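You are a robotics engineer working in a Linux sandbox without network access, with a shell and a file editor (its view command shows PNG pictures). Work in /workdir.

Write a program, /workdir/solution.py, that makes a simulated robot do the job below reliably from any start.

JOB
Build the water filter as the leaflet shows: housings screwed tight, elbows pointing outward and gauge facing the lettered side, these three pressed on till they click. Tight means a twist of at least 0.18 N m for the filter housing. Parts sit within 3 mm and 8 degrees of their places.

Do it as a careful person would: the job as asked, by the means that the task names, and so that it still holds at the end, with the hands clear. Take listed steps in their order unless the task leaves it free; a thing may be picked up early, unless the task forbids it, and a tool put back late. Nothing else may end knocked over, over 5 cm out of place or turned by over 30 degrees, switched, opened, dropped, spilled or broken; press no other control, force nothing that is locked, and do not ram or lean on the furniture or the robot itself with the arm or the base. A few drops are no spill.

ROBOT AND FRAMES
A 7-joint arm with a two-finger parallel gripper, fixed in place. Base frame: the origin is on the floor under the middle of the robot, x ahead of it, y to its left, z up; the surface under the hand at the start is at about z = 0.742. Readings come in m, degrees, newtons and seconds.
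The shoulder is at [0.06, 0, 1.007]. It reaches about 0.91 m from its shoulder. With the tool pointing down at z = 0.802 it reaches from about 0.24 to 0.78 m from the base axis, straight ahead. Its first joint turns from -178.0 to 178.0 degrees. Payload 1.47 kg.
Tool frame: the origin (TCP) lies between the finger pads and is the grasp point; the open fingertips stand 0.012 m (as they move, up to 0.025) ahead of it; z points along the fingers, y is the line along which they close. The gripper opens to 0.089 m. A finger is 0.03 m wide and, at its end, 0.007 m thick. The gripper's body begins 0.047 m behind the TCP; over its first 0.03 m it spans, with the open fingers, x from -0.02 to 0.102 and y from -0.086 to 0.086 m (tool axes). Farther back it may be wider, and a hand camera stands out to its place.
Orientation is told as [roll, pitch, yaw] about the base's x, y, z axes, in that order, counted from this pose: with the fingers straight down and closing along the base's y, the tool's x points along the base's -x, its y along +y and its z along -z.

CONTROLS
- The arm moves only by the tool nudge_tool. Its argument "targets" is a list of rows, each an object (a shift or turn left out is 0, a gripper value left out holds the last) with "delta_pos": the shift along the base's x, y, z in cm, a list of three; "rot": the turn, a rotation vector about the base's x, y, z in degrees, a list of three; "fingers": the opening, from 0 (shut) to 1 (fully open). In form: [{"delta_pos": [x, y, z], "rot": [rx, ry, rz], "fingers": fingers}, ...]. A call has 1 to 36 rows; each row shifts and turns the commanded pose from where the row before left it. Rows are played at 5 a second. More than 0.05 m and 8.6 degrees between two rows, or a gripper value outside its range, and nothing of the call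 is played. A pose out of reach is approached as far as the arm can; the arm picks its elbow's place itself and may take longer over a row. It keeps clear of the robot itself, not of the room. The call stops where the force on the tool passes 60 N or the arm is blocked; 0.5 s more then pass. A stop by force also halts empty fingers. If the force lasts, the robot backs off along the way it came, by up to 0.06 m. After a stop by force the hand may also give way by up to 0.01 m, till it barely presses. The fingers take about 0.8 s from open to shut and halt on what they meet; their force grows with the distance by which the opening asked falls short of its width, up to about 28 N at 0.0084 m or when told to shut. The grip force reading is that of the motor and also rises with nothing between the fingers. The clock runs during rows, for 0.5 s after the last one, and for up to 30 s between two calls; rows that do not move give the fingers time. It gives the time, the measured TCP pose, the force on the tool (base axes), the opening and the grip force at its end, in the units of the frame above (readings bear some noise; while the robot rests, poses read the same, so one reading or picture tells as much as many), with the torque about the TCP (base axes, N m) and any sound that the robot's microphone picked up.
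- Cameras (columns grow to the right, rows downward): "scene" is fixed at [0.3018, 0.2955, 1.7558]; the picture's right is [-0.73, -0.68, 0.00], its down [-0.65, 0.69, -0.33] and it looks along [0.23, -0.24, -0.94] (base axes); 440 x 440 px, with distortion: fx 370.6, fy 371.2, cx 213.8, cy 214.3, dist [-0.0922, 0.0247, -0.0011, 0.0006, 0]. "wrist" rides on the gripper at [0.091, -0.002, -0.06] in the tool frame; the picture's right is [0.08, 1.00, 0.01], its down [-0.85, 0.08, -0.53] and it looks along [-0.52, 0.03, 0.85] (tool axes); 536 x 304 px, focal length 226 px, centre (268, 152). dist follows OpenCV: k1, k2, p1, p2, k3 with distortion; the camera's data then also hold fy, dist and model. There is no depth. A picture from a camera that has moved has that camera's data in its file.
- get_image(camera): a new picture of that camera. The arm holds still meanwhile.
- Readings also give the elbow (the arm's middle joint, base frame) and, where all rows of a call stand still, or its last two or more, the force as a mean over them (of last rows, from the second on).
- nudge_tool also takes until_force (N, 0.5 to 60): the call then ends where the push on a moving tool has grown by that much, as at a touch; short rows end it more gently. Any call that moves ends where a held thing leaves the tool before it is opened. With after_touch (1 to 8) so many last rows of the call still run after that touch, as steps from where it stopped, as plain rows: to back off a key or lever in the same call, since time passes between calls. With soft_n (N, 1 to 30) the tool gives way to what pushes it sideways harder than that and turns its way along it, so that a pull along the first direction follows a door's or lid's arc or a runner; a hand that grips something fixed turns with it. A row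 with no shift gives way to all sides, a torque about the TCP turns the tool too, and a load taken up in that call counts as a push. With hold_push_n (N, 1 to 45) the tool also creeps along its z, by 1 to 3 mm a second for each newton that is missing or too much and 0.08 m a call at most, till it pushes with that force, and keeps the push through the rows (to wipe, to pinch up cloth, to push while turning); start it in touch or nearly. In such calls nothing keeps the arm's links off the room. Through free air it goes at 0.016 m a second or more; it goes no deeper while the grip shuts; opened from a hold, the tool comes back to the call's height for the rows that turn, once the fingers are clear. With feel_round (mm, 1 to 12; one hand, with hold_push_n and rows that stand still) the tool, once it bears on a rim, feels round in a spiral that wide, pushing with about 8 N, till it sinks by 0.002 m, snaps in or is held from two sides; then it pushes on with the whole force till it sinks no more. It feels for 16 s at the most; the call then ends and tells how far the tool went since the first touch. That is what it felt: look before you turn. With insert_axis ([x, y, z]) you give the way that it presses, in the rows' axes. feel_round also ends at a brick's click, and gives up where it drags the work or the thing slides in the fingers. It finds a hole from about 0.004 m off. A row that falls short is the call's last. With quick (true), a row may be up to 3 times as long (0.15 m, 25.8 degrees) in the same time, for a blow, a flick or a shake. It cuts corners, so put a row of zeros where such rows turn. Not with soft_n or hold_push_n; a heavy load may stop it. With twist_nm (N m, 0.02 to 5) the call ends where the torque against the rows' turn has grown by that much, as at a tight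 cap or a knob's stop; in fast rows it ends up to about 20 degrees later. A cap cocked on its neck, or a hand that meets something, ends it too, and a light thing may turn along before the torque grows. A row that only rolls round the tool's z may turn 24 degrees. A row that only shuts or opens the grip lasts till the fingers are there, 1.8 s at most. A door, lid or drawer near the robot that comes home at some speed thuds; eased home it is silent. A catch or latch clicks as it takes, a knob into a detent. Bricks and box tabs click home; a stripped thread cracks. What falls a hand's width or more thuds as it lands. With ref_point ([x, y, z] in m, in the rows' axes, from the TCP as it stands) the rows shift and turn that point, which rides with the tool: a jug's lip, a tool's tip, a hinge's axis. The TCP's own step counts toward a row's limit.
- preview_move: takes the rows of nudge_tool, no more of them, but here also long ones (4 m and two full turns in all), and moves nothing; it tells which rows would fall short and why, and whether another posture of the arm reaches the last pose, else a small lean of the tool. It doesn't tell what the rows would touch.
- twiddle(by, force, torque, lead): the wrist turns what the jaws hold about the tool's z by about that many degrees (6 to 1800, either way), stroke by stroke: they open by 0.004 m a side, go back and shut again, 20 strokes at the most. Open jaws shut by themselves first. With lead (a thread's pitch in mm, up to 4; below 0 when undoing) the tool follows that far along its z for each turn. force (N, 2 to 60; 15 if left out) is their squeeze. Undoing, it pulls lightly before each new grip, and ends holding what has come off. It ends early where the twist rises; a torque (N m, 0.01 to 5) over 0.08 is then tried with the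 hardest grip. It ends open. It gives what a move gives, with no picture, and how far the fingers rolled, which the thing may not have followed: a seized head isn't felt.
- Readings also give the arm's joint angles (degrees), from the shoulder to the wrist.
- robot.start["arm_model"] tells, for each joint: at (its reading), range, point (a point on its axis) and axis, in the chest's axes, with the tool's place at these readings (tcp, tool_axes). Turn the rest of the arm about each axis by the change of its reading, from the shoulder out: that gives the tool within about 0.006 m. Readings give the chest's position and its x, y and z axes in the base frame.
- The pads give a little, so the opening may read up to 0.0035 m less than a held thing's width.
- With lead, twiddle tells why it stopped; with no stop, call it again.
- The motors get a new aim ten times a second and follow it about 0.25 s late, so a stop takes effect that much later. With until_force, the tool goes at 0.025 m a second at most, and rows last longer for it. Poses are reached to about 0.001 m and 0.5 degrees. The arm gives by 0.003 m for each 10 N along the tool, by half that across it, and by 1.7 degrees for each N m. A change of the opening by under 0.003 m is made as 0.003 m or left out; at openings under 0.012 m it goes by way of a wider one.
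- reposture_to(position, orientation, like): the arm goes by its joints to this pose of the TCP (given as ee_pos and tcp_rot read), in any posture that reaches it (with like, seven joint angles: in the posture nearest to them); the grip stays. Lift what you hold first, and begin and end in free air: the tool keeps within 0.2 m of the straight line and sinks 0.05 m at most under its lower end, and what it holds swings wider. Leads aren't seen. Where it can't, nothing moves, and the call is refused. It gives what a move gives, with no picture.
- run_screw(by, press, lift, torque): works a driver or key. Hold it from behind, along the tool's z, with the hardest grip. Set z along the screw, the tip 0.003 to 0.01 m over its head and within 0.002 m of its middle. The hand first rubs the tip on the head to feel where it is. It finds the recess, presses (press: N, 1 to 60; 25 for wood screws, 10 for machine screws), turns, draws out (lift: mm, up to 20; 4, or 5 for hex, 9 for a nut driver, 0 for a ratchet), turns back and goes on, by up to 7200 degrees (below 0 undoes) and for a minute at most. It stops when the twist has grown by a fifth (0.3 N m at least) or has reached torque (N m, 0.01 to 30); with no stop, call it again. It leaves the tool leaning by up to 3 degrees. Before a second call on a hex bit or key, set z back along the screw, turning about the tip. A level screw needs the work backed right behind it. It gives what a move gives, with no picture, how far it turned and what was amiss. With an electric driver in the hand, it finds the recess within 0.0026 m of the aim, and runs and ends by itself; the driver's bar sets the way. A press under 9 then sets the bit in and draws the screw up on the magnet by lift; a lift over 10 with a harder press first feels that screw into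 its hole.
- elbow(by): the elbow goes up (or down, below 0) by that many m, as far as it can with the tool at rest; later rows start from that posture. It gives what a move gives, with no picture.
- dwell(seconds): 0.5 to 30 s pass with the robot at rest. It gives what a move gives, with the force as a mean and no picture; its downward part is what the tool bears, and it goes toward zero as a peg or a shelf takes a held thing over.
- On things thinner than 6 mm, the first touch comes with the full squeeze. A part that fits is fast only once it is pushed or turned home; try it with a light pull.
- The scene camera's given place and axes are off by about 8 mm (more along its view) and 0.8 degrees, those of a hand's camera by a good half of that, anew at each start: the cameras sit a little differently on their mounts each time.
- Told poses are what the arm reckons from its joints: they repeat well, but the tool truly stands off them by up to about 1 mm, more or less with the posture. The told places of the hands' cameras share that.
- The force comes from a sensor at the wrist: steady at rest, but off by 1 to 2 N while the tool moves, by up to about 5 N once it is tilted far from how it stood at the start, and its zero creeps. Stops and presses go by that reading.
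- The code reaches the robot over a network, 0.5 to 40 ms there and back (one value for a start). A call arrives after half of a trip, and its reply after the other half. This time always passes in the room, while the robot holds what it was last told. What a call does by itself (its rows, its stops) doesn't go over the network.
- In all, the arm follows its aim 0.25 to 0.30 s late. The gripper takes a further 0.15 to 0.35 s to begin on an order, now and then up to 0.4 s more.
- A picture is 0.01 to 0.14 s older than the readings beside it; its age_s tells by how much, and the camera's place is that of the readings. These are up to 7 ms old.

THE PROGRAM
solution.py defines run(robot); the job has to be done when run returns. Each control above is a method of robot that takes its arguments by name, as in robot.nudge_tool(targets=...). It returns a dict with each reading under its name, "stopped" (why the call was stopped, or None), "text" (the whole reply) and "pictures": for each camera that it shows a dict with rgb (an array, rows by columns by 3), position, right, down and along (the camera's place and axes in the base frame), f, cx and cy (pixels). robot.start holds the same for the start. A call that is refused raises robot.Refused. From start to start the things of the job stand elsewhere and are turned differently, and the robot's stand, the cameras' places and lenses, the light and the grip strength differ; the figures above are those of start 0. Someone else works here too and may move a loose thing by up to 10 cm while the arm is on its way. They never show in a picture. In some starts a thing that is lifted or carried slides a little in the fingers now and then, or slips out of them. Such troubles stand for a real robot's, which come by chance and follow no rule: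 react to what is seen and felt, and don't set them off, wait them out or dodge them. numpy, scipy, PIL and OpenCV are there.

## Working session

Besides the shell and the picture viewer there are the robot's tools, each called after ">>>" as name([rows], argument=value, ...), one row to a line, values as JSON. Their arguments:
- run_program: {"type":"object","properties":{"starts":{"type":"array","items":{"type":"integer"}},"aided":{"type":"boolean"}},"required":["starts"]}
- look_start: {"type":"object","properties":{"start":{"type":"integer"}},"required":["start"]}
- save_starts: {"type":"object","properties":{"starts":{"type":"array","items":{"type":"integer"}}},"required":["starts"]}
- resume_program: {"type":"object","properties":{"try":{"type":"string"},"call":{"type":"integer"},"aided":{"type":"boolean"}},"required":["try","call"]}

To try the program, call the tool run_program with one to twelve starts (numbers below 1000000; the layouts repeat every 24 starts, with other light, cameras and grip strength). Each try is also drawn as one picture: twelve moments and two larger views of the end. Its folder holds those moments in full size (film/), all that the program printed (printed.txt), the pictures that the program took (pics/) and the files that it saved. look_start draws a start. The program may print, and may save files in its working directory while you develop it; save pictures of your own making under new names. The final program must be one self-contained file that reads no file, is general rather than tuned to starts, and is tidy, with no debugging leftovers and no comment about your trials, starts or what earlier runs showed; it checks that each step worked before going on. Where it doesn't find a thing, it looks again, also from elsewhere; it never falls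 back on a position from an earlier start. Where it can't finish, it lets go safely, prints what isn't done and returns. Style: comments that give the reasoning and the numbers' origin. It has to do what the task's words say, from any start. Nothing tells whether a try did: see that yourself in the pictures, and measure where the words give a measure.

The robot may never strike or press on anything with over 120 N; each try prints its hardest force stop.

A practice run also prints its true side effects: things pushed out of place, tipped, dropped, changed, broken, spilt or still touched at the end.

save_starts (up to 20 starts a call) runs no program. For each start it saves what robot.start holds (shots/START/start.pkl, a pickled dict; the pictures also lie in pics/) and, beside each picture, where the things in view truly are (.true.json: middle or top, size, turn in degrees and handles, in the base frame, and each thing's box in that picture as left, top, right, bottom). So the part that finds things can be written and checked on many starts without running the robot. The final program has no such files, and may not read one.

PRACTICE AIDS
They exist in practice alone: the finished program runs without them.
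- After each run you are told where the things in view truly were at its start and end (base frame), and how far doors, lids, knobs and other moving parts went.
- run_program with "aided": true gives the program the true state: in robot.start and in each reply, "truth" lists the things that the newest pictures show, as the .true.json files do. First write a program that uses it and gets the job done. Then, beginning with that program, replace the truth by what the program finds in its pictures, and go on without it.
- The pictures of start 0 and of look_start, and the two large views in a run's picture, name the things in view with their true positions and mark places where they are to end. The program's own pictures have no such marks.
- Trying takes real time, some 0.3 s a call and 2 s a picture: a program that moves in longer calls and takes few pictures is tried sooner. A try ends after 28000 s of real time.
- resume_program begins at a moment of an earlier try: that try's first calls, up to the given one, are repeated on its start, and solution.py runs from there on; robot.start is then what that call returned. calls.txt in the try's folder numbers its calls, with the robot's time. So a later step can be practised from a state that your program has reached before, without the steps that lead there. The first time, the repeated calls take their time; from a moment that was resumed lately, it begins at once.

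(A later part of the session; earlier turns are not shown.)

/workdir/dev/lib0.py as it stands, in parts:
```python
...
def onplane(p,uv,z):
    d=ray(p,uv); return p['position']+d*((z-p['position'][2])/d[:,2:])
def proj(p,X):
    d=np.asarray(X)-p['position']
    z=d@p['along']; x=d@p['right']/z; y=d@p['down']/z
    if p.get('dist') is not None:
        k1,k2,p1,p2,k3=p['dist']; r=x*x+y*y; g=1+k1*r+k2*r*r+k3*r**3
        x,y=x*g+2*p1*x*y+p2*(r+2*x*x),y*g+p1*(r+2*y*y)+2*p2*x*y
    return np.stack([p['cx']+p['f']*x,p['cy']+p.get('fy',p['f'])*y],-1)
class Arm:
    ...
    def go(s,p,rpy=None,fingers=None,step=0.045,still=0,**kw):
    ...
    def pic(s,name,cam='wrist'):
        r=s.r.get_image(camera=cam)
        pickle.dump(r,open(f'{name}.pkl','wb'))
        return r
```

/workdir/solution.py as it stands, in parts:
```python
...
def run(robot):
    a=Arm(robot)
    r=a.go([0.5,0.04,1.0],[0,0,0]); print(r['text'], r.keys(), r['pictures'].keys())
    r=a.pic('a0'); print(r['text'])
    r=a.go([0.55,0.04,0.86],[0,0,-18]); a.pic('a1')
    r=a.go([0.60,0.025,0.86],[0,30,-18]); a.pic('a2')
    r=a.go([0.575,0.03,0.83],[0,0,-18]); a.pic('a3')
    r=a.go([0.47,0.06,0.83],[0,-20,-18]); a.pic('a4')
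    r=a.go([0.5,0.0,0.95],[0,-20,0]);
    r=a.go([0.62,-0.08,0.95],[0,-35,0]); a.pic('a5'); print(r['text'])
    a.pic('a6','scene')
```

```bash
cd /workdir; ls -R runs/003_start0; cat runs/003_start0/calls.txt; cat > dev/mont.py <<'EOF'
import sys,glob,pickle,numpy as np,cv2
from PIL import Image
def load(f):
    if f.endswith('.pkl'):
        r=pickle.load(open(f,'rb')); return list(r['pictures'].values())[0]['rgb']
    return np.array(Image.open(f).convert('RGB'))
def mont(ims,out,cols=2,z=1.5,rot=False,labels=None):
    ims=[cv2.resize(i[::-1,::-1] if rot else i,None,fx=z,fy=z,interpolation=cv2.INTER_CUBIC if z>1 else cv2.INTER_AREA) for i in ims]
    h=max(i.shape[0] for i in ims); w=max(i.shape[1] for i in ims)
    rows=(len(ims)+cols-1)//cols
    M=np.zeros((rows*h,cols*w,3),np.uint8)
    for k,i in enumerate(ims):
        i=np.ascontiguousarray(i)
        if labels: cv2.putText(i,str(labels[k]),(3,14),0,0.45,(255,255,0),1)
        M[k//cols*h:k//cols*h+i.shape[0],k%cols*w:k%cols*w+i.shape[1]]=i
    Image.fromarray(M).save(out)
if __name__=='__main__':
    out,cols,z,rot=sys.argv[1:5]
    mont([load(f) for f in sys.argv[5:]],out,int(cols),float(z),int(rot),[f.split('/')[-1] for f in sys.argv[5:]])
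EOF
python3 dev/mont.py tmp/m.png 2 1.7 1 runs/003_start0/a[0-5].pkl
```

```text
runs/003_start0:
a0.pkl
a1.pkl
a2.pkl
a3.pkl
a4.pkl
a5.pkl
a6.pkl
calls.txt
film
film.png
pics
printed.txt
solution.py

runs/003_start0/film:
00_0s.png
01_0s.png
02_6s.png
03_6s.png
04_6s.png
05_12s.png
06_12s.png
07_12s.png
08_12s.png
09_12s.png
10_12s.png
11_12s.png

runs/003_start0/pics:
000_scene.json
000_scene.png
000_wrist.json
000_wrist.png
002_wrist.json
002_wrist.png
004_wrist.json
004_wrist.png
006_wrist.json
006_wrist.png
009_wrist.json
009_wrist.png
011_wrist.json
011_wrist.png
015_wrist.json
015_wrist.png
016_scene.json
016_scene.png
1 1.6 s nudge_tool
2 1.6 s get_image
3 2.9 s nudge_tool
4 3.0 s get_image
5 4.5 s nudge_tool
6 4.5 s get_image
7 5.8 s nudge_tool
8 5.8 s get_image
9 7.8 s nudge_tool
10 7.9 s get_image
11 10.0 s nudge_tool
12 11.5 s nudge_tool
13 11.5 s get_image
14 11.6 s get_image
```

View /workdir/tmp/m.png

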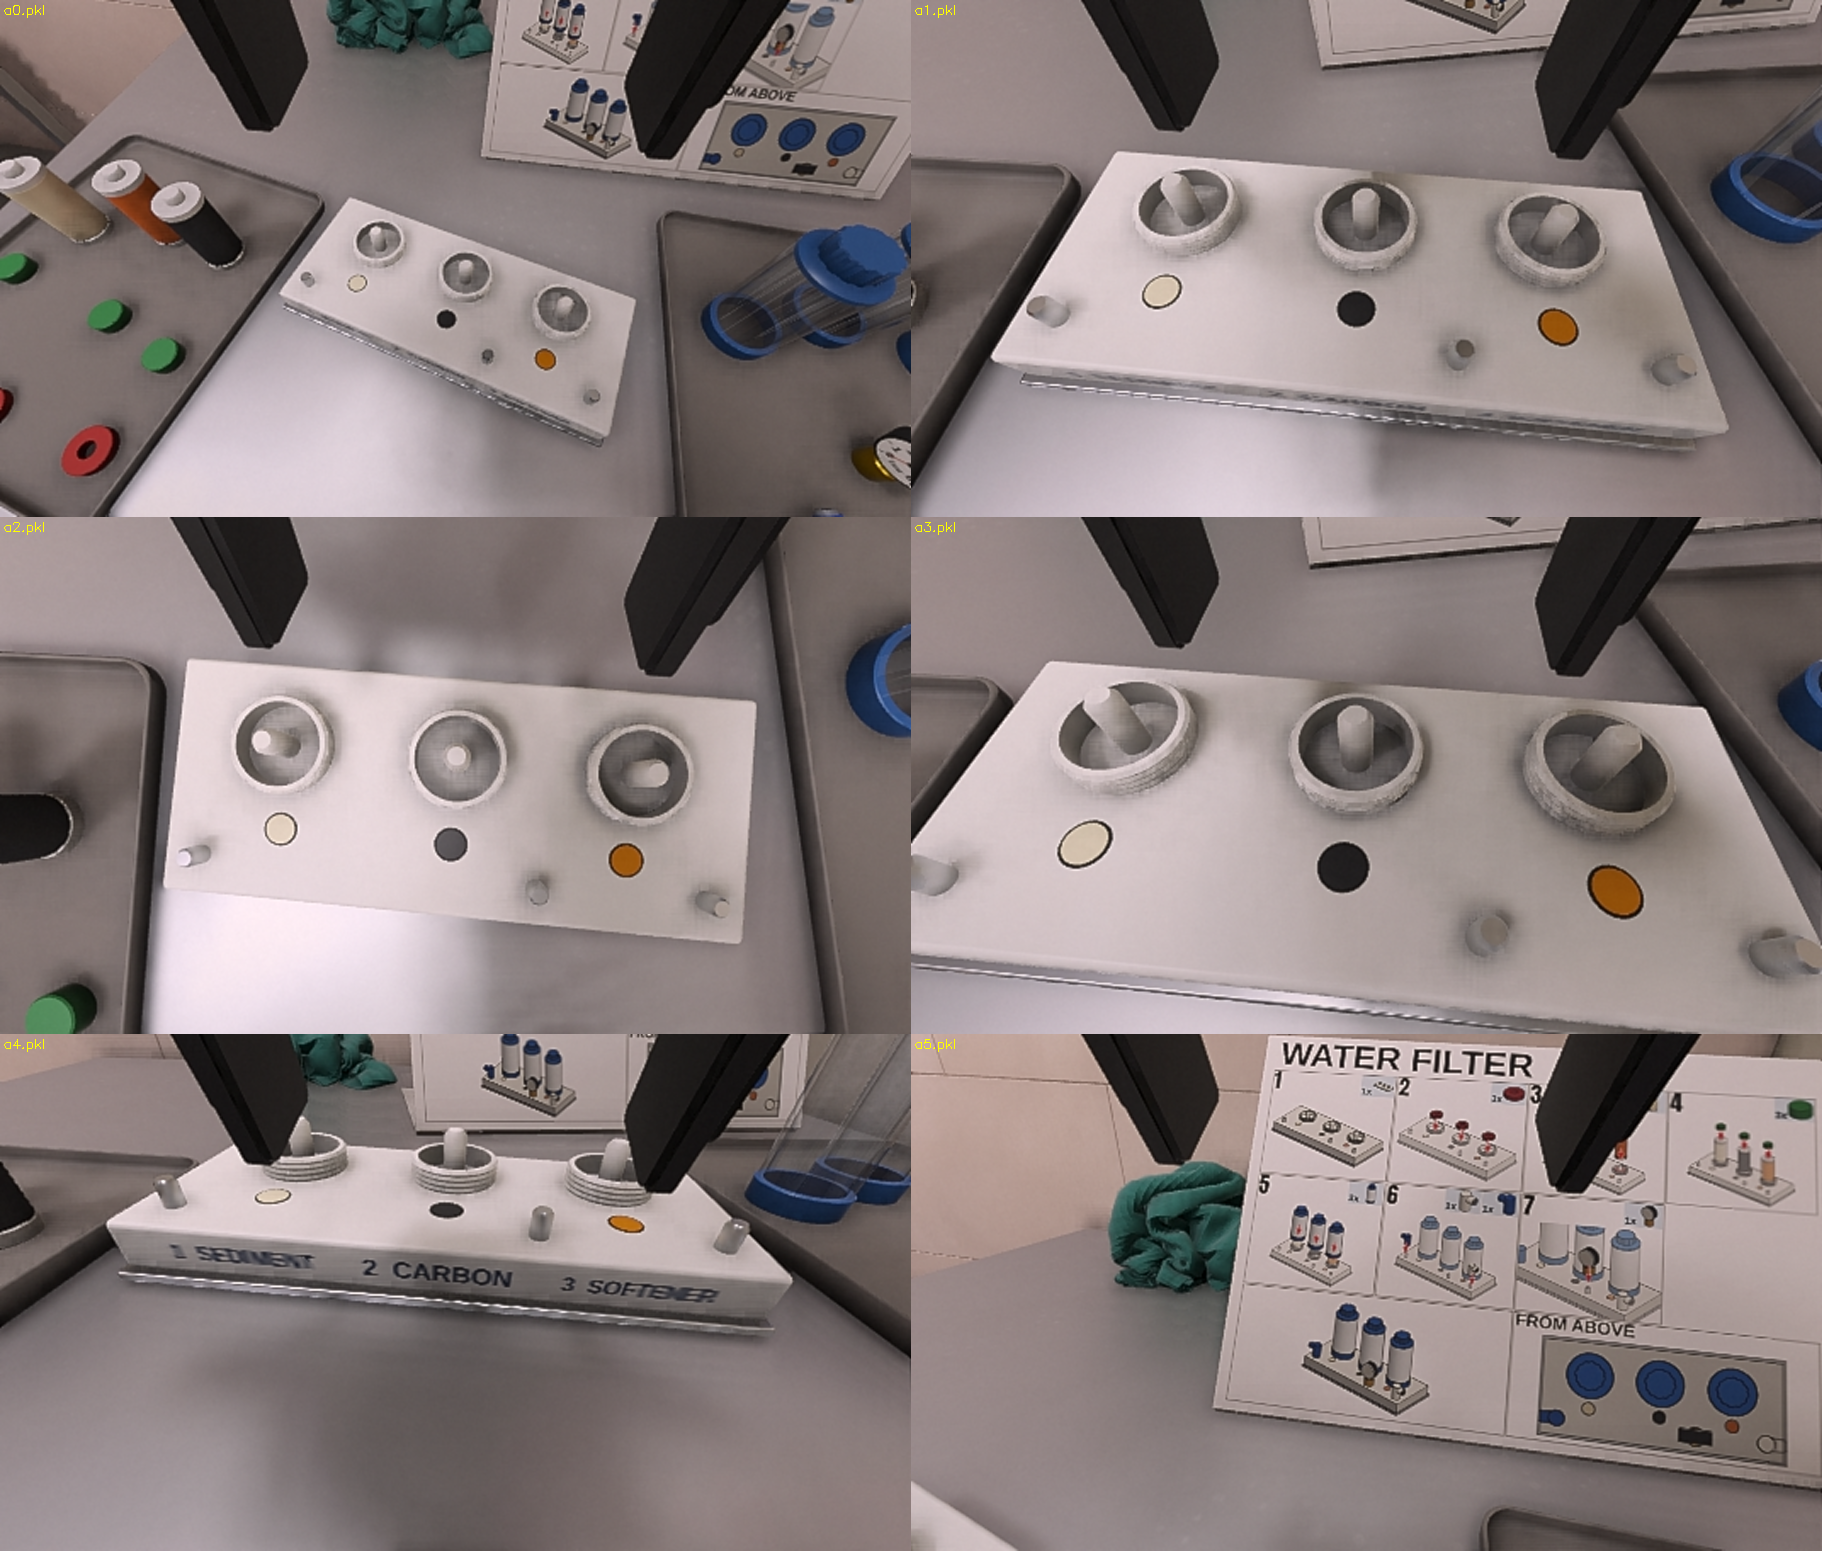

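```bash
cd /workdir; cat dev/lib0.py > solution.py; cat >> solution.py <<'EOF'
def run(robot):
    a=Arm(robot)
    def show(r): print(r['ee_pos'],r['tcp_rot'],r['joint angles'],r['stopped'])
    show(a.go([0.6,-0.05,1.0],[0,-30,0]))
    for k,(x,y,z) in enumerate([(0.76,-0.09,0.965),(0.755,-0.24,0.965),(0.725,-0.24,0.9),(0.73,-0.11,0.9)]):
        show(a.go([x,y,z],[0,-25,0])); a.pic(f'l{k}')
    show(a.go([0.6,-0.0,1.0],[0,0,0]))
    show(a.go([0.55,0.04,0.9],[0,0,-18])); a.pic('h0')
    for k,yaw in enumerate([-63,-108,-153,-198,-243,-288]):
        show(a.go([0.55,0.04,0.88],[0,0,yaw])); a.pic(f'h{k+1}')
    show(a.go([0.48,0.06,0.85],[0,30,-198])); a.pic('h7')
    show(a.go([0.56,0.04,0.85],[0,-20,-198])); a.pic('h8')
    show(a.go([0.50,0.05,0.83],[0,0,-198])); a.pic('h9')
    show(a.go([0.45,0.3,0.92],[0,0,-180])); a.pic('w0')
    show(a.go([0.416,0.289,0.80],[0,0,-180])); a.pic('w1')
    show(a.go([0.416,0.289,0.765],[0,0,-180])); a.pic('w2')
    show(a.go([0.416,0.289,0.80],[0,0,-90])); a.pic('w3')
    show(a.go([0.485,0.269,0.78],[0,0,-30])); a.pic('c0')
    show(a.go([0.53,0.29,0.80],[0,-15,-10])); a.pic('c1')
    show(a.go([0.53,0.29,0.86],[0,0,-10])); 
    show(a.go([0.584,0.261,0.86],[0,0,-50])); a.pic('c2')
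    show(a.go([0.5,0,0.95],[0,0,-180]))
    show(a.go([0.5,-0.15,0.95],[0,0,-90]));a.pic('g0')
    show(a.go([0.553,-0.195,0.90],[0,0,-90]));a.pic('g1')
    show(a.go([0.54,-0.13,0.9],[0,0,-90]))
    show(a.go([0.55,-0.13,0.86],[0,-35,-90]));a.pic('g2')
    show(a.go([0.42,-0.13,0.9],[0,0,-90]))
    show(a.go([0.408,-0.203,0.80],[0,0,-90]));a.pic('e0')
    show(a.go([0.408,-0.203,0.775],[0,0,-80]));a.pic('e1')
    show(a.go([0.408,-0.203,0.83],[0,0,-80]));
    show(a.go([0.457,-0.261,0.82],[0,0,-63]));a.pic('e2')
    show(a.go([0.382,-0.31,0.82],[0,0,-63]));
    show(a.go([0.382,-0.31,0.79],[0,0,-63]));a.pic('e3')
    show(a.go([0.4,-0.2,0.95],[0,0,-63]));a.pic('s','scene')
    for f in (0.75,0.5,0.25,0):
        show(a.go(a.p,fingers=f)); print(a.last['gripper_width']); a.pic(f'f{f}')
EOF
```

```text
(no output)
```

>>> run_program(starts=[0], aided=true)

```text
start 0: the program ran to its end; ended at 65 s after 74 calls; force stops 0; side effects: none; picture: runs/004_start0/film.png
truly, at the start (base frame, m): filter head middle [0.55, 0.042, 0.769], turned -108.0 degrees; seat washer middle [0.449, 0.433, 0.75], turned -41.0 degrees; end cap middle [0.549, 0.438, 0.752], turned 29.0 degrees; sediment cartridge middle [0.598, 0.399, 0.79], turned -73.0 degrees; seat washer middle [0.435, 0.383, 0.75], turned 31.0 degrees; end cap middle [0.513, 0.329, 0.752], turned 12.0 degrees; carbon cartridge middle [0.584, 0.261, 0.79], turned -106.0 degrees; seat washer middle [0.416, 0.289, 0.75], turned -171.0 degrees; end cap middle [0.485, 0.269, 0.752], turned 19.0 degrees; softener cartridge middle [0.603, 0.318, 0.79], turned 103.0 degrees; inlet elbow middle [0.408, -0.203, 0.762], turned -170.0 degrees; outlet elbow middle [0.382, -0.31, 0.762],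 turned -136.0 degrees; filter housing middle [0.553, -0.195, 0.809], turned 63.0 degrees; pressure gauge middle [0.457, -0.261, 0.773], turned -153.0 degrees; filter housing middle [0.57, -0.268, 0.809], turned 112.0 degrees; filter housing middle [0.538, -0.35, 0.809], turned 125.0 degrees
truly, at the end (base frame, m): filter head middle [0.55, 0.042, 0.769], turned -108.0 degrees; seat washer middle [0.449, 0.433, 0.75], turned -41.0 degrees; end cap middle [0.549, 0.438, 0.752], turned 29.0 degrees; sediment cartridge middle [0.598, 0.399, 0.79], turned -73.0 degrees; seat washer middle [0.435, 0.383, 0.75], turned 31.0 degrees; end cap middle [0.513, 0.329, 0.752], turned 12.0 degrees; carbon cartridge middle [0.584, 0.261, 0.79], turned -106.0 degrees; seat washer middle [0.416, 0.289, 0.75], turned -171.0 degrees; end cap middle [0.485, 0.269, 0.752], turned 19.0 degrees; softener cartridge middle [0.603, 0.318, 0.79], turned 103.0 degrees; inlet elbow middle [0.408, -0.203, 0.762], turned -170.0 degrees; outlet elbow middle [0.382, -0.31, 0.762], turned -136.0 degrees; filter housing middle [0.553, -0.195, 0.809], turned 63.0 degrees; pressure gauge middle [0.457, -0.261, 0.773], turned -153.0 degrees; filter housing middle [0.57, -0.268, 0.809], turned 112.0 degrees; filter housing middle [0.538, -0.35, 0.809], turned 125.0 degrees
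133.1, -11.1, 40.2, 32.8] None
[0.4496, 0.3007, 0.9202] [0.1, 0.3, 180.0] [158.9, -14.1, -117.4, 116.3, -15.1, 57.8, 48.9] None
[0.416, 0.2889, 0.7998] [0.2, 0.0, -180.0] [160.8, -26.5, -121.0, 128.7, -34.7, 42.5, 64.0] None
[0.4162, 0.2895, 0.7654] [0.1, 0.0, -180.0] [163.4, -32.9, -124.7, 128.2, -43.7, 40.5, 69.9] None
[0.4157, 0.289, 0.8007] [0.3, 0.1, -90.2] [148.6, -43.0, -105.7, 126.9, -54.5, 54.0, -13.0] None
[0.4848, 0.2693, 0.7801] [0.0, 0.4, -29.9] [148.5, -57.2, -106.9, 115.7, -64.2, 62.9, -77.3] None
[0.5303, 0.2894, 0.8001] [-0.1, -14.9, -10.3] [154.1, -53.8, -108.5, 113.5, -77.1, 61.6, -87.8] None
[0.5299, 0.2904, 0.8598] [0.0, -0.1, -9.9] [153.0, -56.5, -101.1, 101.9, -58.4, 74.2, -103.1] None
[0.5842, 0.2611, 0.8604] [-0.1, 0.0, -50.0] [155.7, -55.0, -108.2, 93.0, -54.2, 73.5, -72.4] None
[0.5008, 0.0002, 0.9497] [0.0, 0.3, 180.0] [79.8, -19.2, -74.1, 124.3, -20.9, 62.6, 16.5] None
[0.5012, -0.1499, 0.9504] [-0.1, 0.2, -90.0] [81.3, -46.3, -81.4, 115.8, -46.7, 78.3, -74.2] None
[0.554, -0.1954, 0.8998] [-0.4, 0.2, -90.2] [95.1, -51.2, -96.7, 104.5, -52.6, 76.1, -77.4] None
[0.5404, -0.1309, 0.8999] [-0.2, 0.0, -90.3] [94.1, -48.4, -92.6, 112.8, -51.3, 73.4, -69.8] None
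[0.551, -0.131, 0.8597] [0.2, -34.9, -90.3] [117.8, -37.1, -109.7, 117.0, -73.0, 78.1, -47.6] None
[0.4206, -0.1304, 0.9008] [0.3, -0.4, -90.0] [63.0, -50.0, -72.5, 137.0, -50.8, 71.6, -70.1] None
[0.4088, -0.2036, 0.8003] [0.1, -0.1, -90.0] [65.7, -52.6, -93.8, 136.9, -64.7, 61.3, -75.2] None
[0.4088, -0.2035, 0.7744] [-0.1, 0.1, -80.0] [68.5, -54.8, -98.5, 136.7, -69.1, 60.0, -83.2] None
[0.4083, -0.2033, 0.8304] [0.0, 0.0, -80.1] [62.8, -53.6, -87.7, 136.2, -61.7, 66.0, -86.2] None
[0.4575, -0.262, 0.8203] [0.0, 0.4, -63.1] [74.8, -58.1, -96.6, 120.7, -64.0, 69.5, -108.2] None
[0.383, -0.31, 0.8199] [0.2, 0.1, -63.2] [58.7, -58.9, -93.1, 126.9, -65.5, 69.5, -116.5] None
[0.3829, -0.3103, 0.7907] [-0.1, 0.2, -63.2] [60.8, -60.0, -97.7, 127.2, -68.9, 66.9, -115.3] None
[0.4009, -0.2006, 0.9502] [0.0, 0.1, -63.3] [55.3, -52.4, -68.1, 129.6, -48.1, 80.8, -107.8] None
[0.4011, -0.2001, 0.9501] [0.0, 0.1, -63.2] [55.4, -52.5, -68.1, 129.6, -48.1, 80.8, -107.8] None
0.0669
[0.4011, -0.2001, 0.9501] [0.0, 0.1, -63.2] [55.4, -52.4, -68.1, 129.6, -48.1, 80.8, -107.8] None
0.0442
[0.4011, -0.2001, 0.9501] [0.0, 0.1, -63.2] [55.4, -52.4, -68.1, 129.6, -48.1, 80.8, -107.8] None
0.0221
[0.4011, -0.2001, 0.9501] [0.0, 0.1, -63.2] [55.4, -52.4, -68.1, 129.6, -48.1, 80.8, -107.8] None
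0.0
```

```bash
cd /workdir; head -20 runs/004_start0/printed.txt; python3 dev/mont.py tmp/m.png 2 1.7 1 runs/004_start0/l?.pkl; python3 dev/mont.py tmp/m2.png 3 1.2 1 runs/004_start0/{w1,w2,c0,c1,c2,g0,g1,g2,e0,e1,e2,e3,f0.5,f0.25,f0}.pkl
```

```text
[0.5995, -0.0491, 1.0004] [0.1, -29.9, 0.1] [58.7, -11.5, -63.3, 128.7, -14.6, 27.2, -175.8] None
[0.7599, -0.0887, 0.9646] [0.0, -24.9, 0.1] [133.3, -42.2, -126.0, 83.7, -41.1, 47.5, -165.8] None
[0.7545, -0.2389, 0.9656] [0.1, -25.2, 0.1] [119.1, -61.6, -105.2, 70.0, -60.1, 61.8, -175.3] None
[0.7241, -0.2392, 0.8999] [-0.1, -25.2, 0.0] [110.9, -62.8, -107.0, 84.4, -64.8, 52.7, -170.2] None
[0.7292, -0.1091, 0.8998] [-0.1, -25.2, 0.1] [117.2, -57.8, -107.0, 93.7, -68.9, 50.6, -153.4] None
[0.5997, 0.0005, 0.9999] [0.0, -0.4, -0.1] [118.0, -42.9, -93.2, 93.8, -43.3, 84.7, -151.5] None
[0.5502, 0.04, 0.8996] [-0.1, 0.0, -18.0] [112.8, -41.3, -95.2, 115.2, -45.2, 68.1, -125.6] None
[0.5497, 0.04, 0.8797] [0.0, 0.0, -63.2] [116.3, -33.1, -103.6, 117.6, -37.9, 59.8, -85.3] None
[0.5497, 0.04, 0.8797] [-0.1, -0.1, -107.9] [121.0, -25.5, -110.8, 118.3, -29.1, 55.9, -46.5] None
[0.55, 0.04, 0.8797] [0.3, 0.0, -153.1] [127.2, -19.9, -118.6, 119.0, -22.2, 53.2, -6.2] None
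[0.5497, 0.0404, 0.88] [0.1, 0.0, 162.0] [134.2, -16.4, -126.7, 119.2, -16.8, 52.1, 34.9] None
[0.5492, 0.0407, 0.8801] [0.1, -0.1, 116.9] [139.6, -14.5, -132.6, 119.5, -13.5, 51.5, 77.6] None
[0.5495, 0.0404, 0.8799] [0.1, -0.2, 72.0] [144.2, -13.4, -137.7, 119.6, -11.2, 51.0, 120.8] None
[0.4794, 0.0608, 0.8497] [0.1, 30.1, 162.3] [140.5, 9.2, -134.1, 154.5, -52.3, 7.5, 76.0] None
[0.5602, 0.041, 0.8506] [0.1, -20.0, 162.0] [149.5, -34.3, -140.3, 96.8, -13.3, 74.9, 31.0] None
[0.4992, 0.0502, 0.8296] [0.1, 0.0, 162.0] [142.4, -10.0, -135.7, 133.1, -11.1, 40.2, 32.8] None
[0.4496, 0.3007, 0.9202] [0.1, 0.3, 180.0] [158.9, -14.1, -117.4, 116.3, -15.1, 57.8, 48.9] None
[0.416, 0.2889, 0.7998] [0.2, 0.0, -180.0] [160.8, -26.5, -121.0, 128.7, -34.7, 42.5, 64.0] None
[0.4162, 0.2895, 0.7654] [0.1, 0.0, -180.0] [163.4, -32.9, -124.7, 128.2, -43.7, 40.5, 69.9] None
[0.4157, 0.289, 0.8007] [0.3, 0.1, -90.2] [148.6, -43.0, -105.7, 126.9, -54.5, 54.0, -13.0] None
```

View /workdir/tmp/m.png

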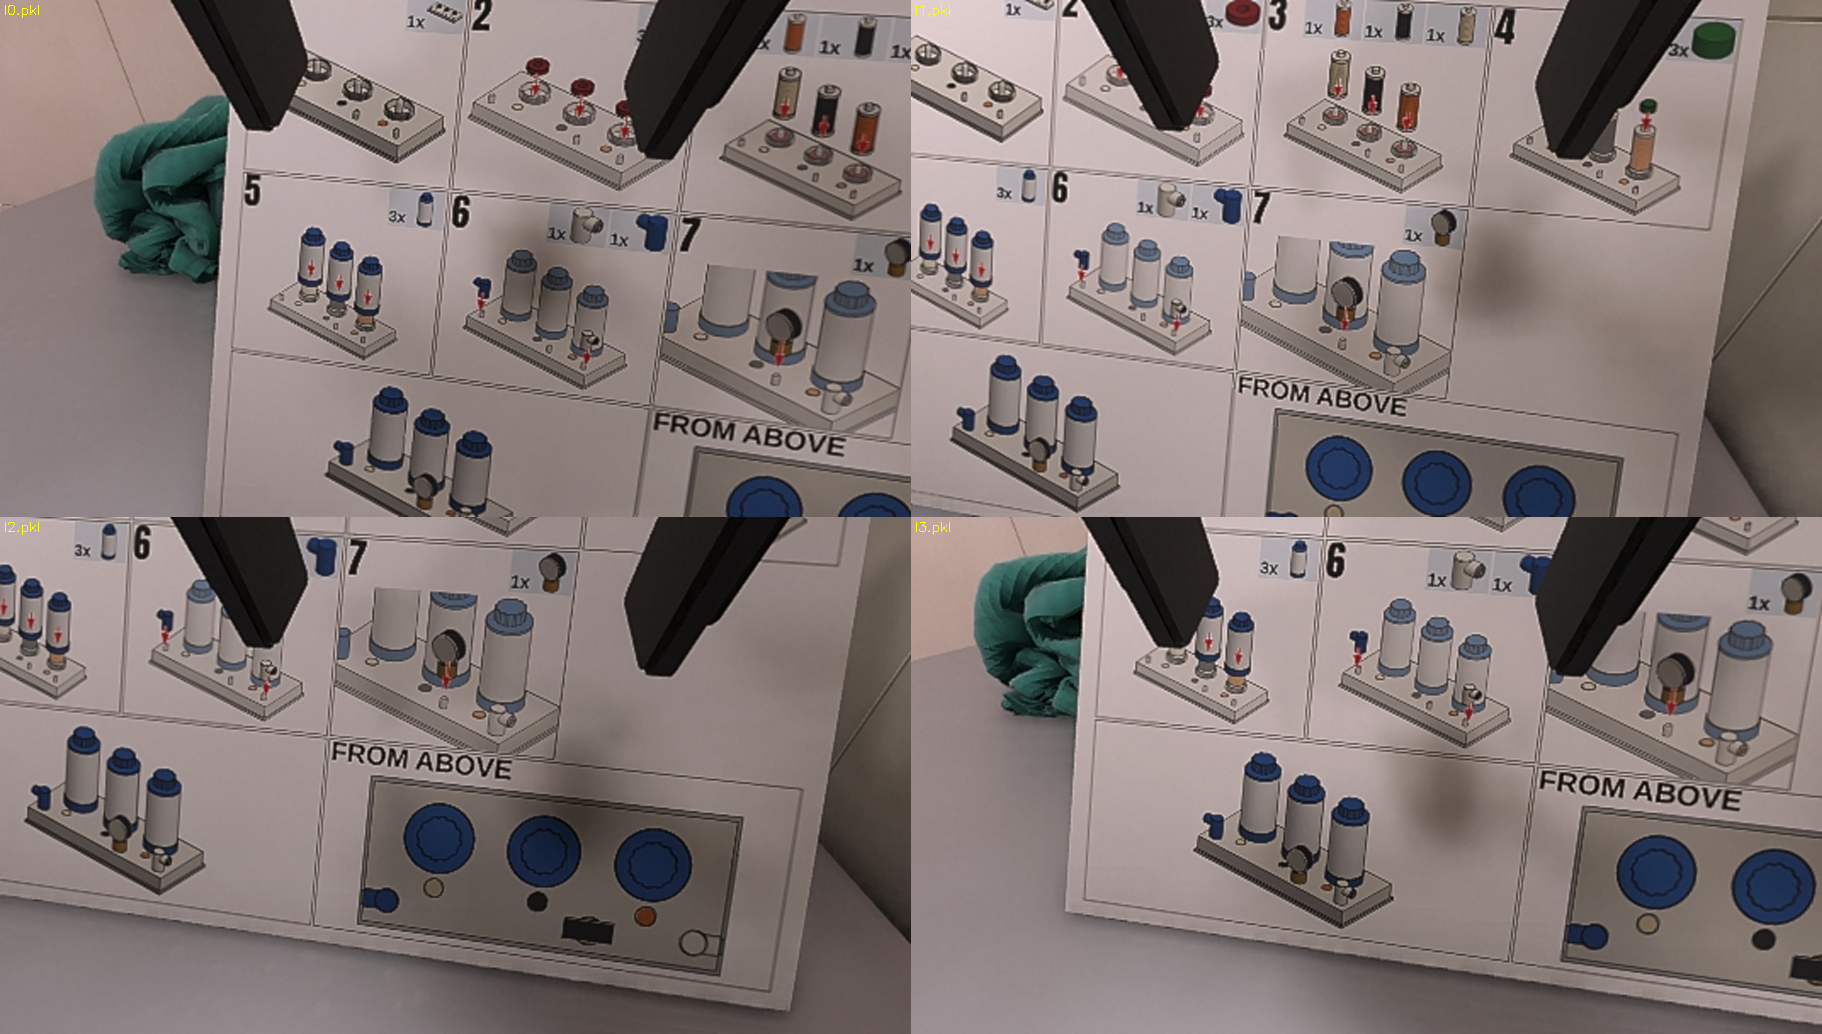

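View /workdir/tmp/m2.png

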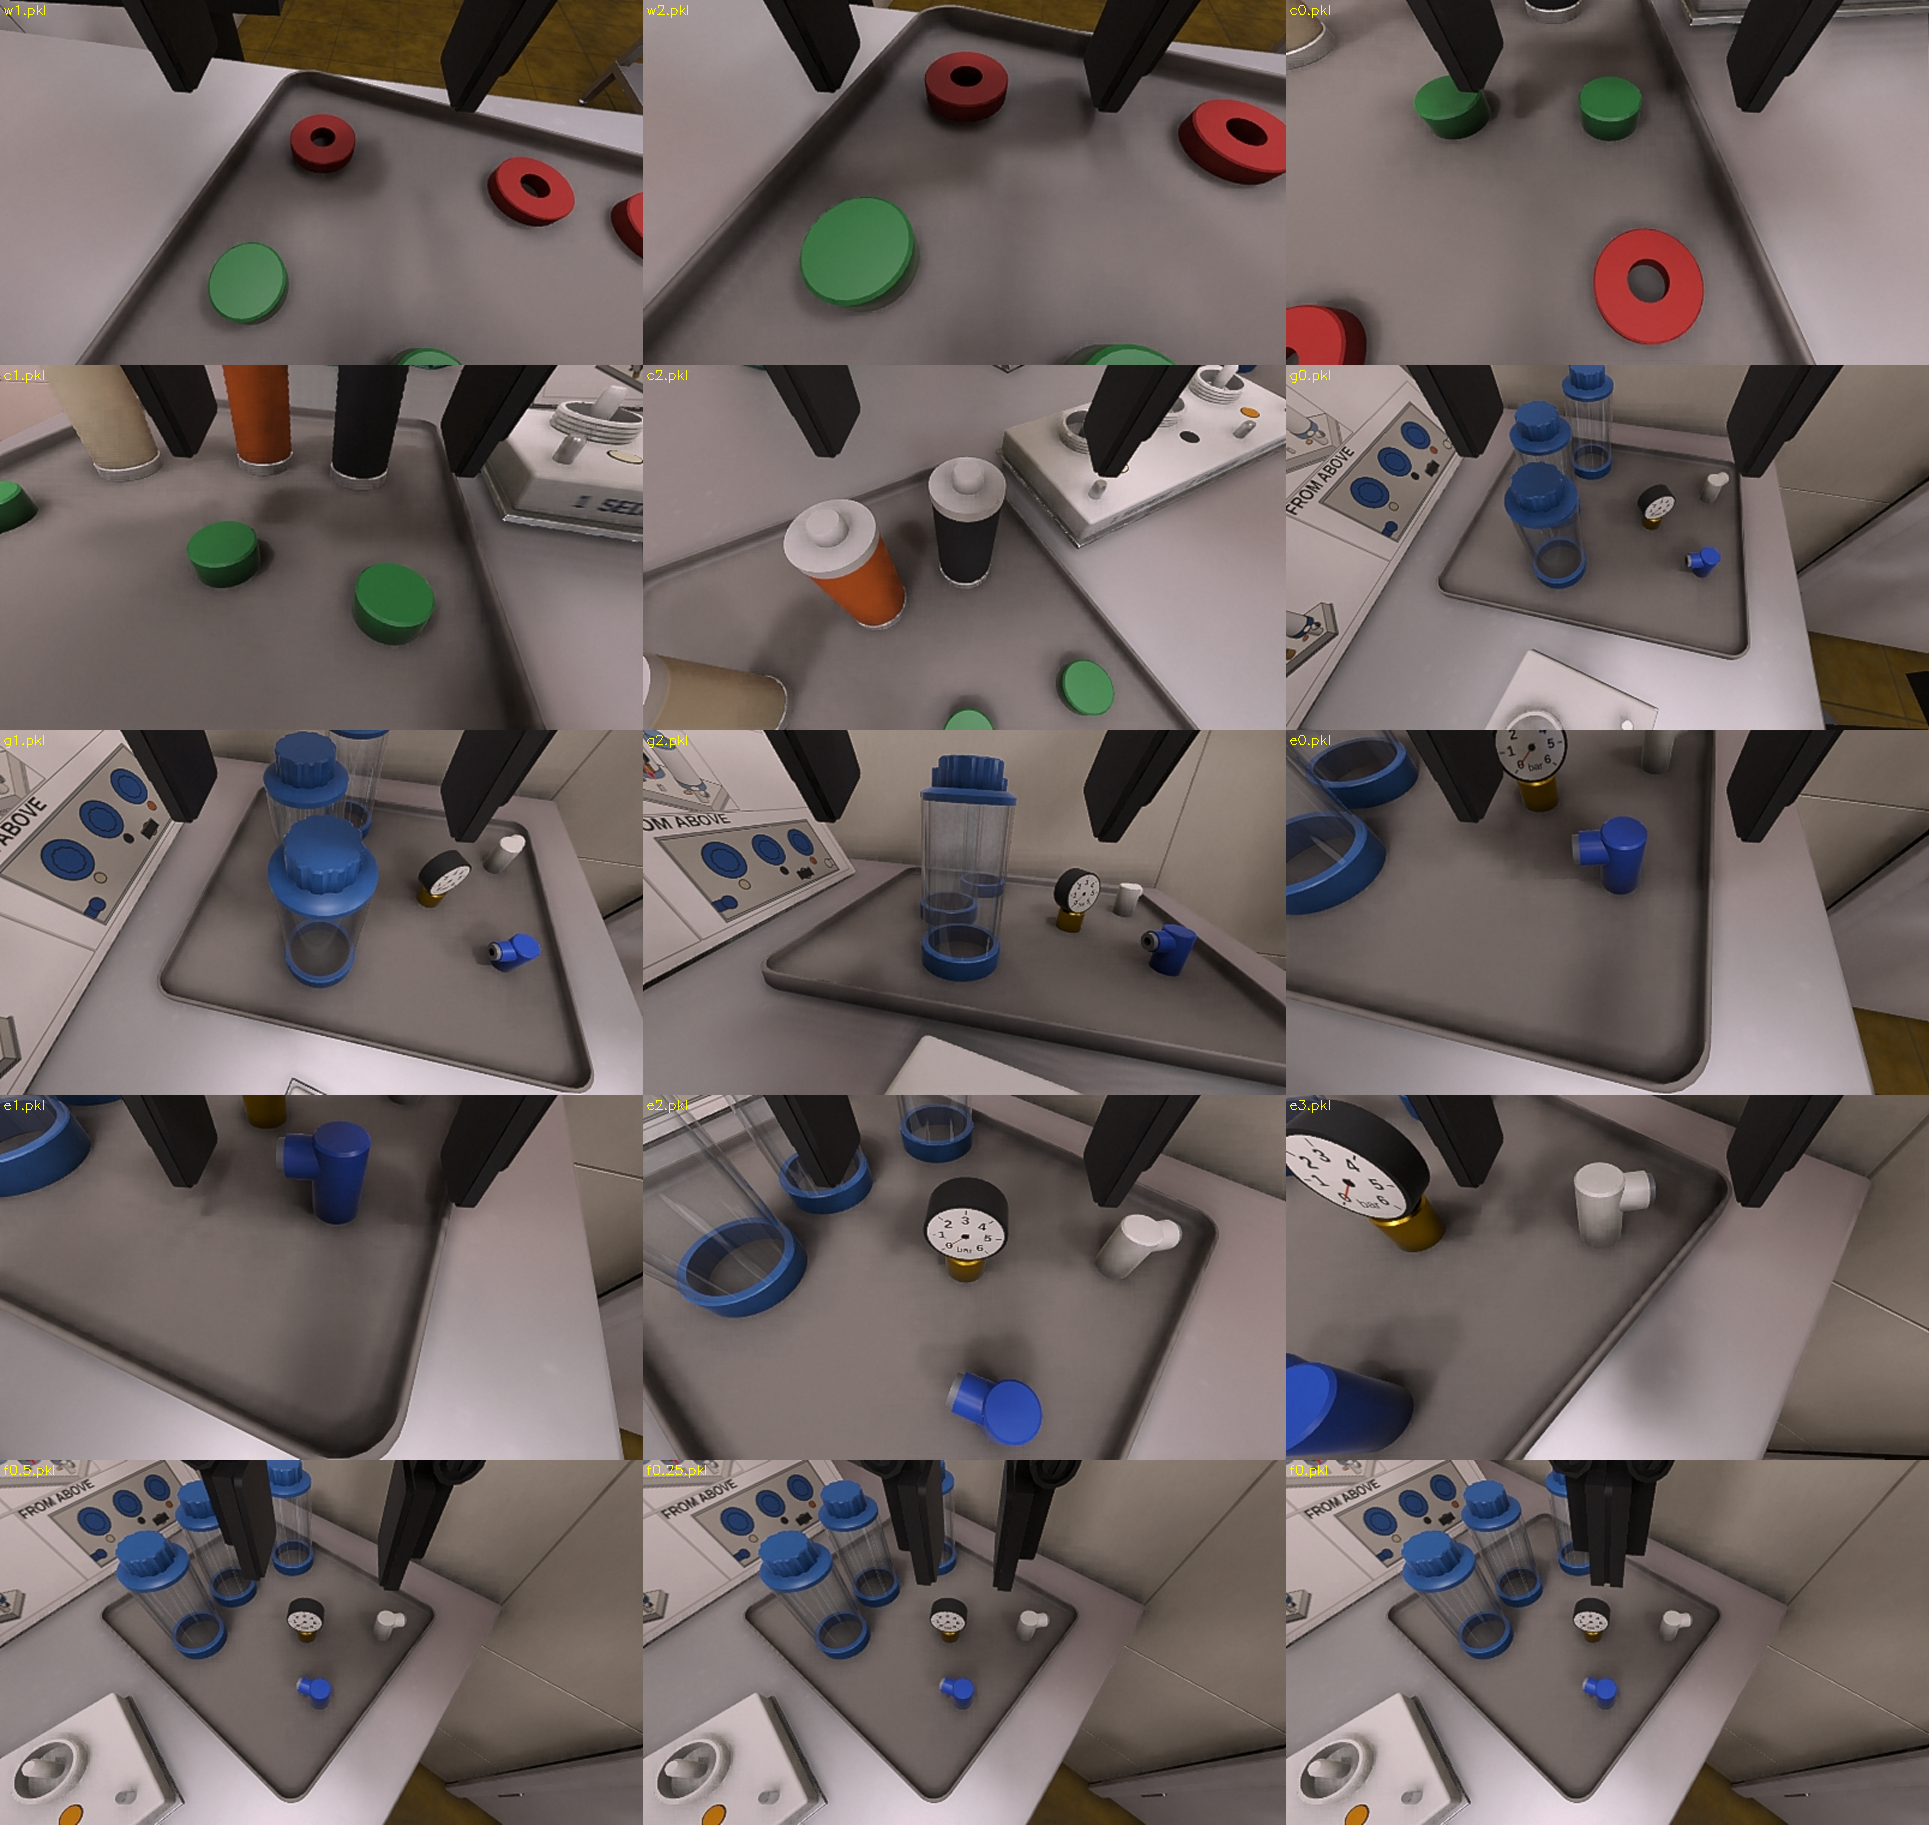

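```bash
cd /workdir
cat > dev/cal0.py <<'EOF'
import sys; sys.path.insert(0,'dev')
from lib0 import *
from scipy.optimize import least_squares
from scipy import ndimage as ni
P={n:pickle.load(open(f'runs/004_start0/{n}.pkl','rb'))['pictures']['wrist'] for n in [f'h{i}' for i in range(10)]}
P.update({n:pickle.load(open(f'runs/003_start0/{n}.pkl','rb'))['pictures']['wrist'] for n in ['a1','a2','a3','a4']})
print(pickle.load(open('runs/004_start0/h0.pkl','rb')).keys())
# dots seen in a2 (rotated montage coords)
uv=np.array([(280,829),(451,845),(626,860)])-[0,517]; uv=[535,303]-uv/1.7
D=onplane(P['a2'],uv,0.769); print(D)
obs=[]
for n,p in P.items():
    g=p['rgb'].min(2).astype(np.float32)
    bg=cv2.morphologyEx(g,cv2.MORPH_CLOSE,np.ones((41,41)))
    m=ni.binary_fill_holes(g<0.7*bg)
    lab,k=ni.label(m)
    for j,q in enumerate(proj(p,D)):
        cs=np.array(ni.center_of_mass(m,lab,range(1,k+1)))[:,::-1]; ar=ni.sum(m,lab,range(1,k+1))
        d=np.linalg.norm(cs-q,axis=1)+1e3*((ar<60)|(ar>2500)); i=d.argmin()
        if d[i]<16: obs.append((n,j,cs[i]))
def fix(p,x):
    R=np.stack([p['right'],p['down'],p['along']],1)
    q=dict(p); q['position']=p['position']+R@x[:3]; R=R@Rot.from_rotvec(x[3:6]).as_matrix()
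    q['right'],q['down'],q['along']=R.T
    q['f']=p['f']*(1+x[6]); q['cx']=p['cx']-0.5; q['cy']=p['cy']-0.5
    return q
def res(x):
    return np.concatenate([proj(fix(P[n],x),x[7:].reshape(3,3)[j])-c for n,j,c in obs]+[[x[6]*W]])
for W in (0,1e5):
    r=least_squares(res,np.r_[np.zeros(7),D.ravel()],loss='soft_l1',f_scale=0.5,x_scale=1e-3)
    print(np.round(r.x[:3]*1e3,2),np.degrees(r.x[3:6]),r.x[6]); Dd=r.x[7:].reshape(3,3); print(Dd,np.linalg.norm(np.diff(Dd,axis=0),axis=1))
for o,e in zip(obs,r.fun[:-1].reshape(-1,2)): print(o[0],o[1],np.round(e,2),end='; ')
np.save('dev/cal0.npy',r.x)
EOF
python3 dev/cal0.py
```

```text
dict_keys(['stopped', 'text', 'taken', 'truth', 'pictures'])
[[ 0.55409391  0.13177633  0.769     ]
 [ 0.52711413  0.0514773   0.769     ]
 [ 0.50093742 -0.02847851  0.769     ]]
[-3.01  0.21  7.24] [ 0.36991174  0.11826985 -0.13250343] 0.0011425031452025082
[[ 0.55334836  0.12536107  0.77074924]
 [ 0.52827115  0.04892098  0.77067509]
 [ 0.50308063 -0.0270454   0.77067733]] [0.08044849 0.08003407]
[-3.01  0.22  7.33] [ 0.36937523  0.11653795 -0.13162038] 3.9117936800120844e-10
[[ 0.55335095  0.12539508  0.77076876]
 [ 0.52826257  0.04892594  0.77069417]
 [ 0.50306026 -0.02707455  0.77070497]] [0.08047957 0.08007017]
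h0 0 [-0.03  0.03]; h0 1 [0.08 0.15]; h0 2 [0.36 0.11]; h1 0 [ 0.02 -0.16]; h1 1 [0.1  0.07]; h1 2 [-0.09  0.18]; h2 0 [-0.38  0.32]; h2 1 [-0.09  0.16]; h2 2 [-0.14  0.28]; h3 0 [-0.51 -0.16]; h3 1 [-0.35  0.02]; h3 2 [-0.56  0.25]; h4 1 [0.02 0.18]; h4 2 [-0.31  0.42]; h5 1 [ 1.18 -0.16]; h5 2 [ 0.88 -0.06]; h6 0 [ 0.22 -0.23]; h6 1 [ 0.2  -0.42]; h6 2 [ 0.39 -0.05]; h7 0 [ 1.24 -0.19]; h7 1 [ 1.13 -0.32]; h7 2 [1.01 0.04]; h8 1 [-0.51 -1.19]; h8 2 [-0.53 -0.49]; h9 0 [-0.13 -0.9 ]; h9 1 [-4.21  7.5 ]; h9 2 [-0.17 -0.65]; a1 0 [-0.76  0.54]; a1 1 [-1.2   1.02]; a1 2 [-1.07  1.31]; a2 0 [-0.02 -0.13]; a2 1 [-0.3   0.14]; a2 2 [-0.02 -0.07]; a3 0 [ 1.25 -0.15]; a3 1 [0.83 0.1 ]; a3 2 [1.1  0.18]; a4 1 [ 0.08 -0.47]; a4 2 [-0.11 -0.25]; 
```

```bash
cd /workdir; cat > dev/meas.py <<'EOF'
import sys; sys.path.insert(0,'dev')
from lib0 import *
from mont import mont
from scipy.optimize import least_squares
X=np.load('dev/cal0.npy')
def fix(p,x=X):
    R=np.stack([p['right'],p['down'],p['along']],1)
    q=dict(p); q['position']=p['position']+R@x[:3]; R=R@Rot.from_rotvec(x[3:6]).as_matrix()
    q['right'],q['down'],q['along']=R.T
    q['cx']=p['cx']-0.5; q['cy']=p['cy']-0.5
    return q
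def pic(n): return fix(pickle.load(open(f'runs/00{3 if n[0]=="a" else 4}_start0/{n}.pkl','rb'))['pictures']['wrist'])
S=0.0802/85
def ortho(p,o,ex,ey,xr,yr,k=6,grid=10):
    xs=np.arange(xr[0]*k,xr[1]*k)/k; ys=np.arange(yr[1]*k,yr[0]*k,-1)/k
    G=np.asarray(o)+S*(xs[None,:,None]*np.asarray(ex)+ys[:,None,None]*np.asarray(ey))
    uv=proj(p,G).astype(np.float32)
    im=cv2.remap(p['rgb'],uv[...,0],uv[...,1],cv2.INTER_CUBIC)
    for x in range(-200,200,grid):
        for y in range(-200,200,grid):
            cv2.circle(im,(int((x-xr[0])*k),int((yr[1]-y)*k)),2 if x%50==0 and y%50==0 else 1,(255,255,0) if x and y else (255,0,255),-1)
    return im
def side(p,o,xr,yr,k=6):
    d=np.asarray(o)-p['position']; d[2]=0; d/=np.linalg.norm(d)
    return ortho(p,o,[d[1],-d[0],0],[0,0,1],xr,yr,k)
if __name__=='__main__':
    D=X[7:].reshape(3,3); ex=(D[2]-D[0]); ex/=np.linalg.norm(ex); ey=np.cross([0,0,1],ex)
    a=ortho(pic('a2'),D[1],ex,ey,(-150,150),(-40,90))
    b=np.hstack([side(pic('g2'),[.553,-.195,.746],(-35,35),(-10,145),4),side(pic('c2'),[.584,.261,.746],(-25,25),(-30,125),4),side(pic('c1'),[.584,.261,.746],(-25,25),(-30,125),4)])
    c=np.hstack([side(pic('e2'),[.457,-.261,.746],(-25,25),(-15,73),7),side(pic('e0'),[.4035,-.2038,.746],(-30,20),(-15,73),7)])
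    b=np.hstack([b[:616],c]); b=np.pad(b,((0,0),(0,1800-b.shape[1]),(0,0)))
    mont([np.vstack([a,b])],'tmp/m.png',1,1)
EOF
python3 dev/meas.py
```

```text
(no output)
```

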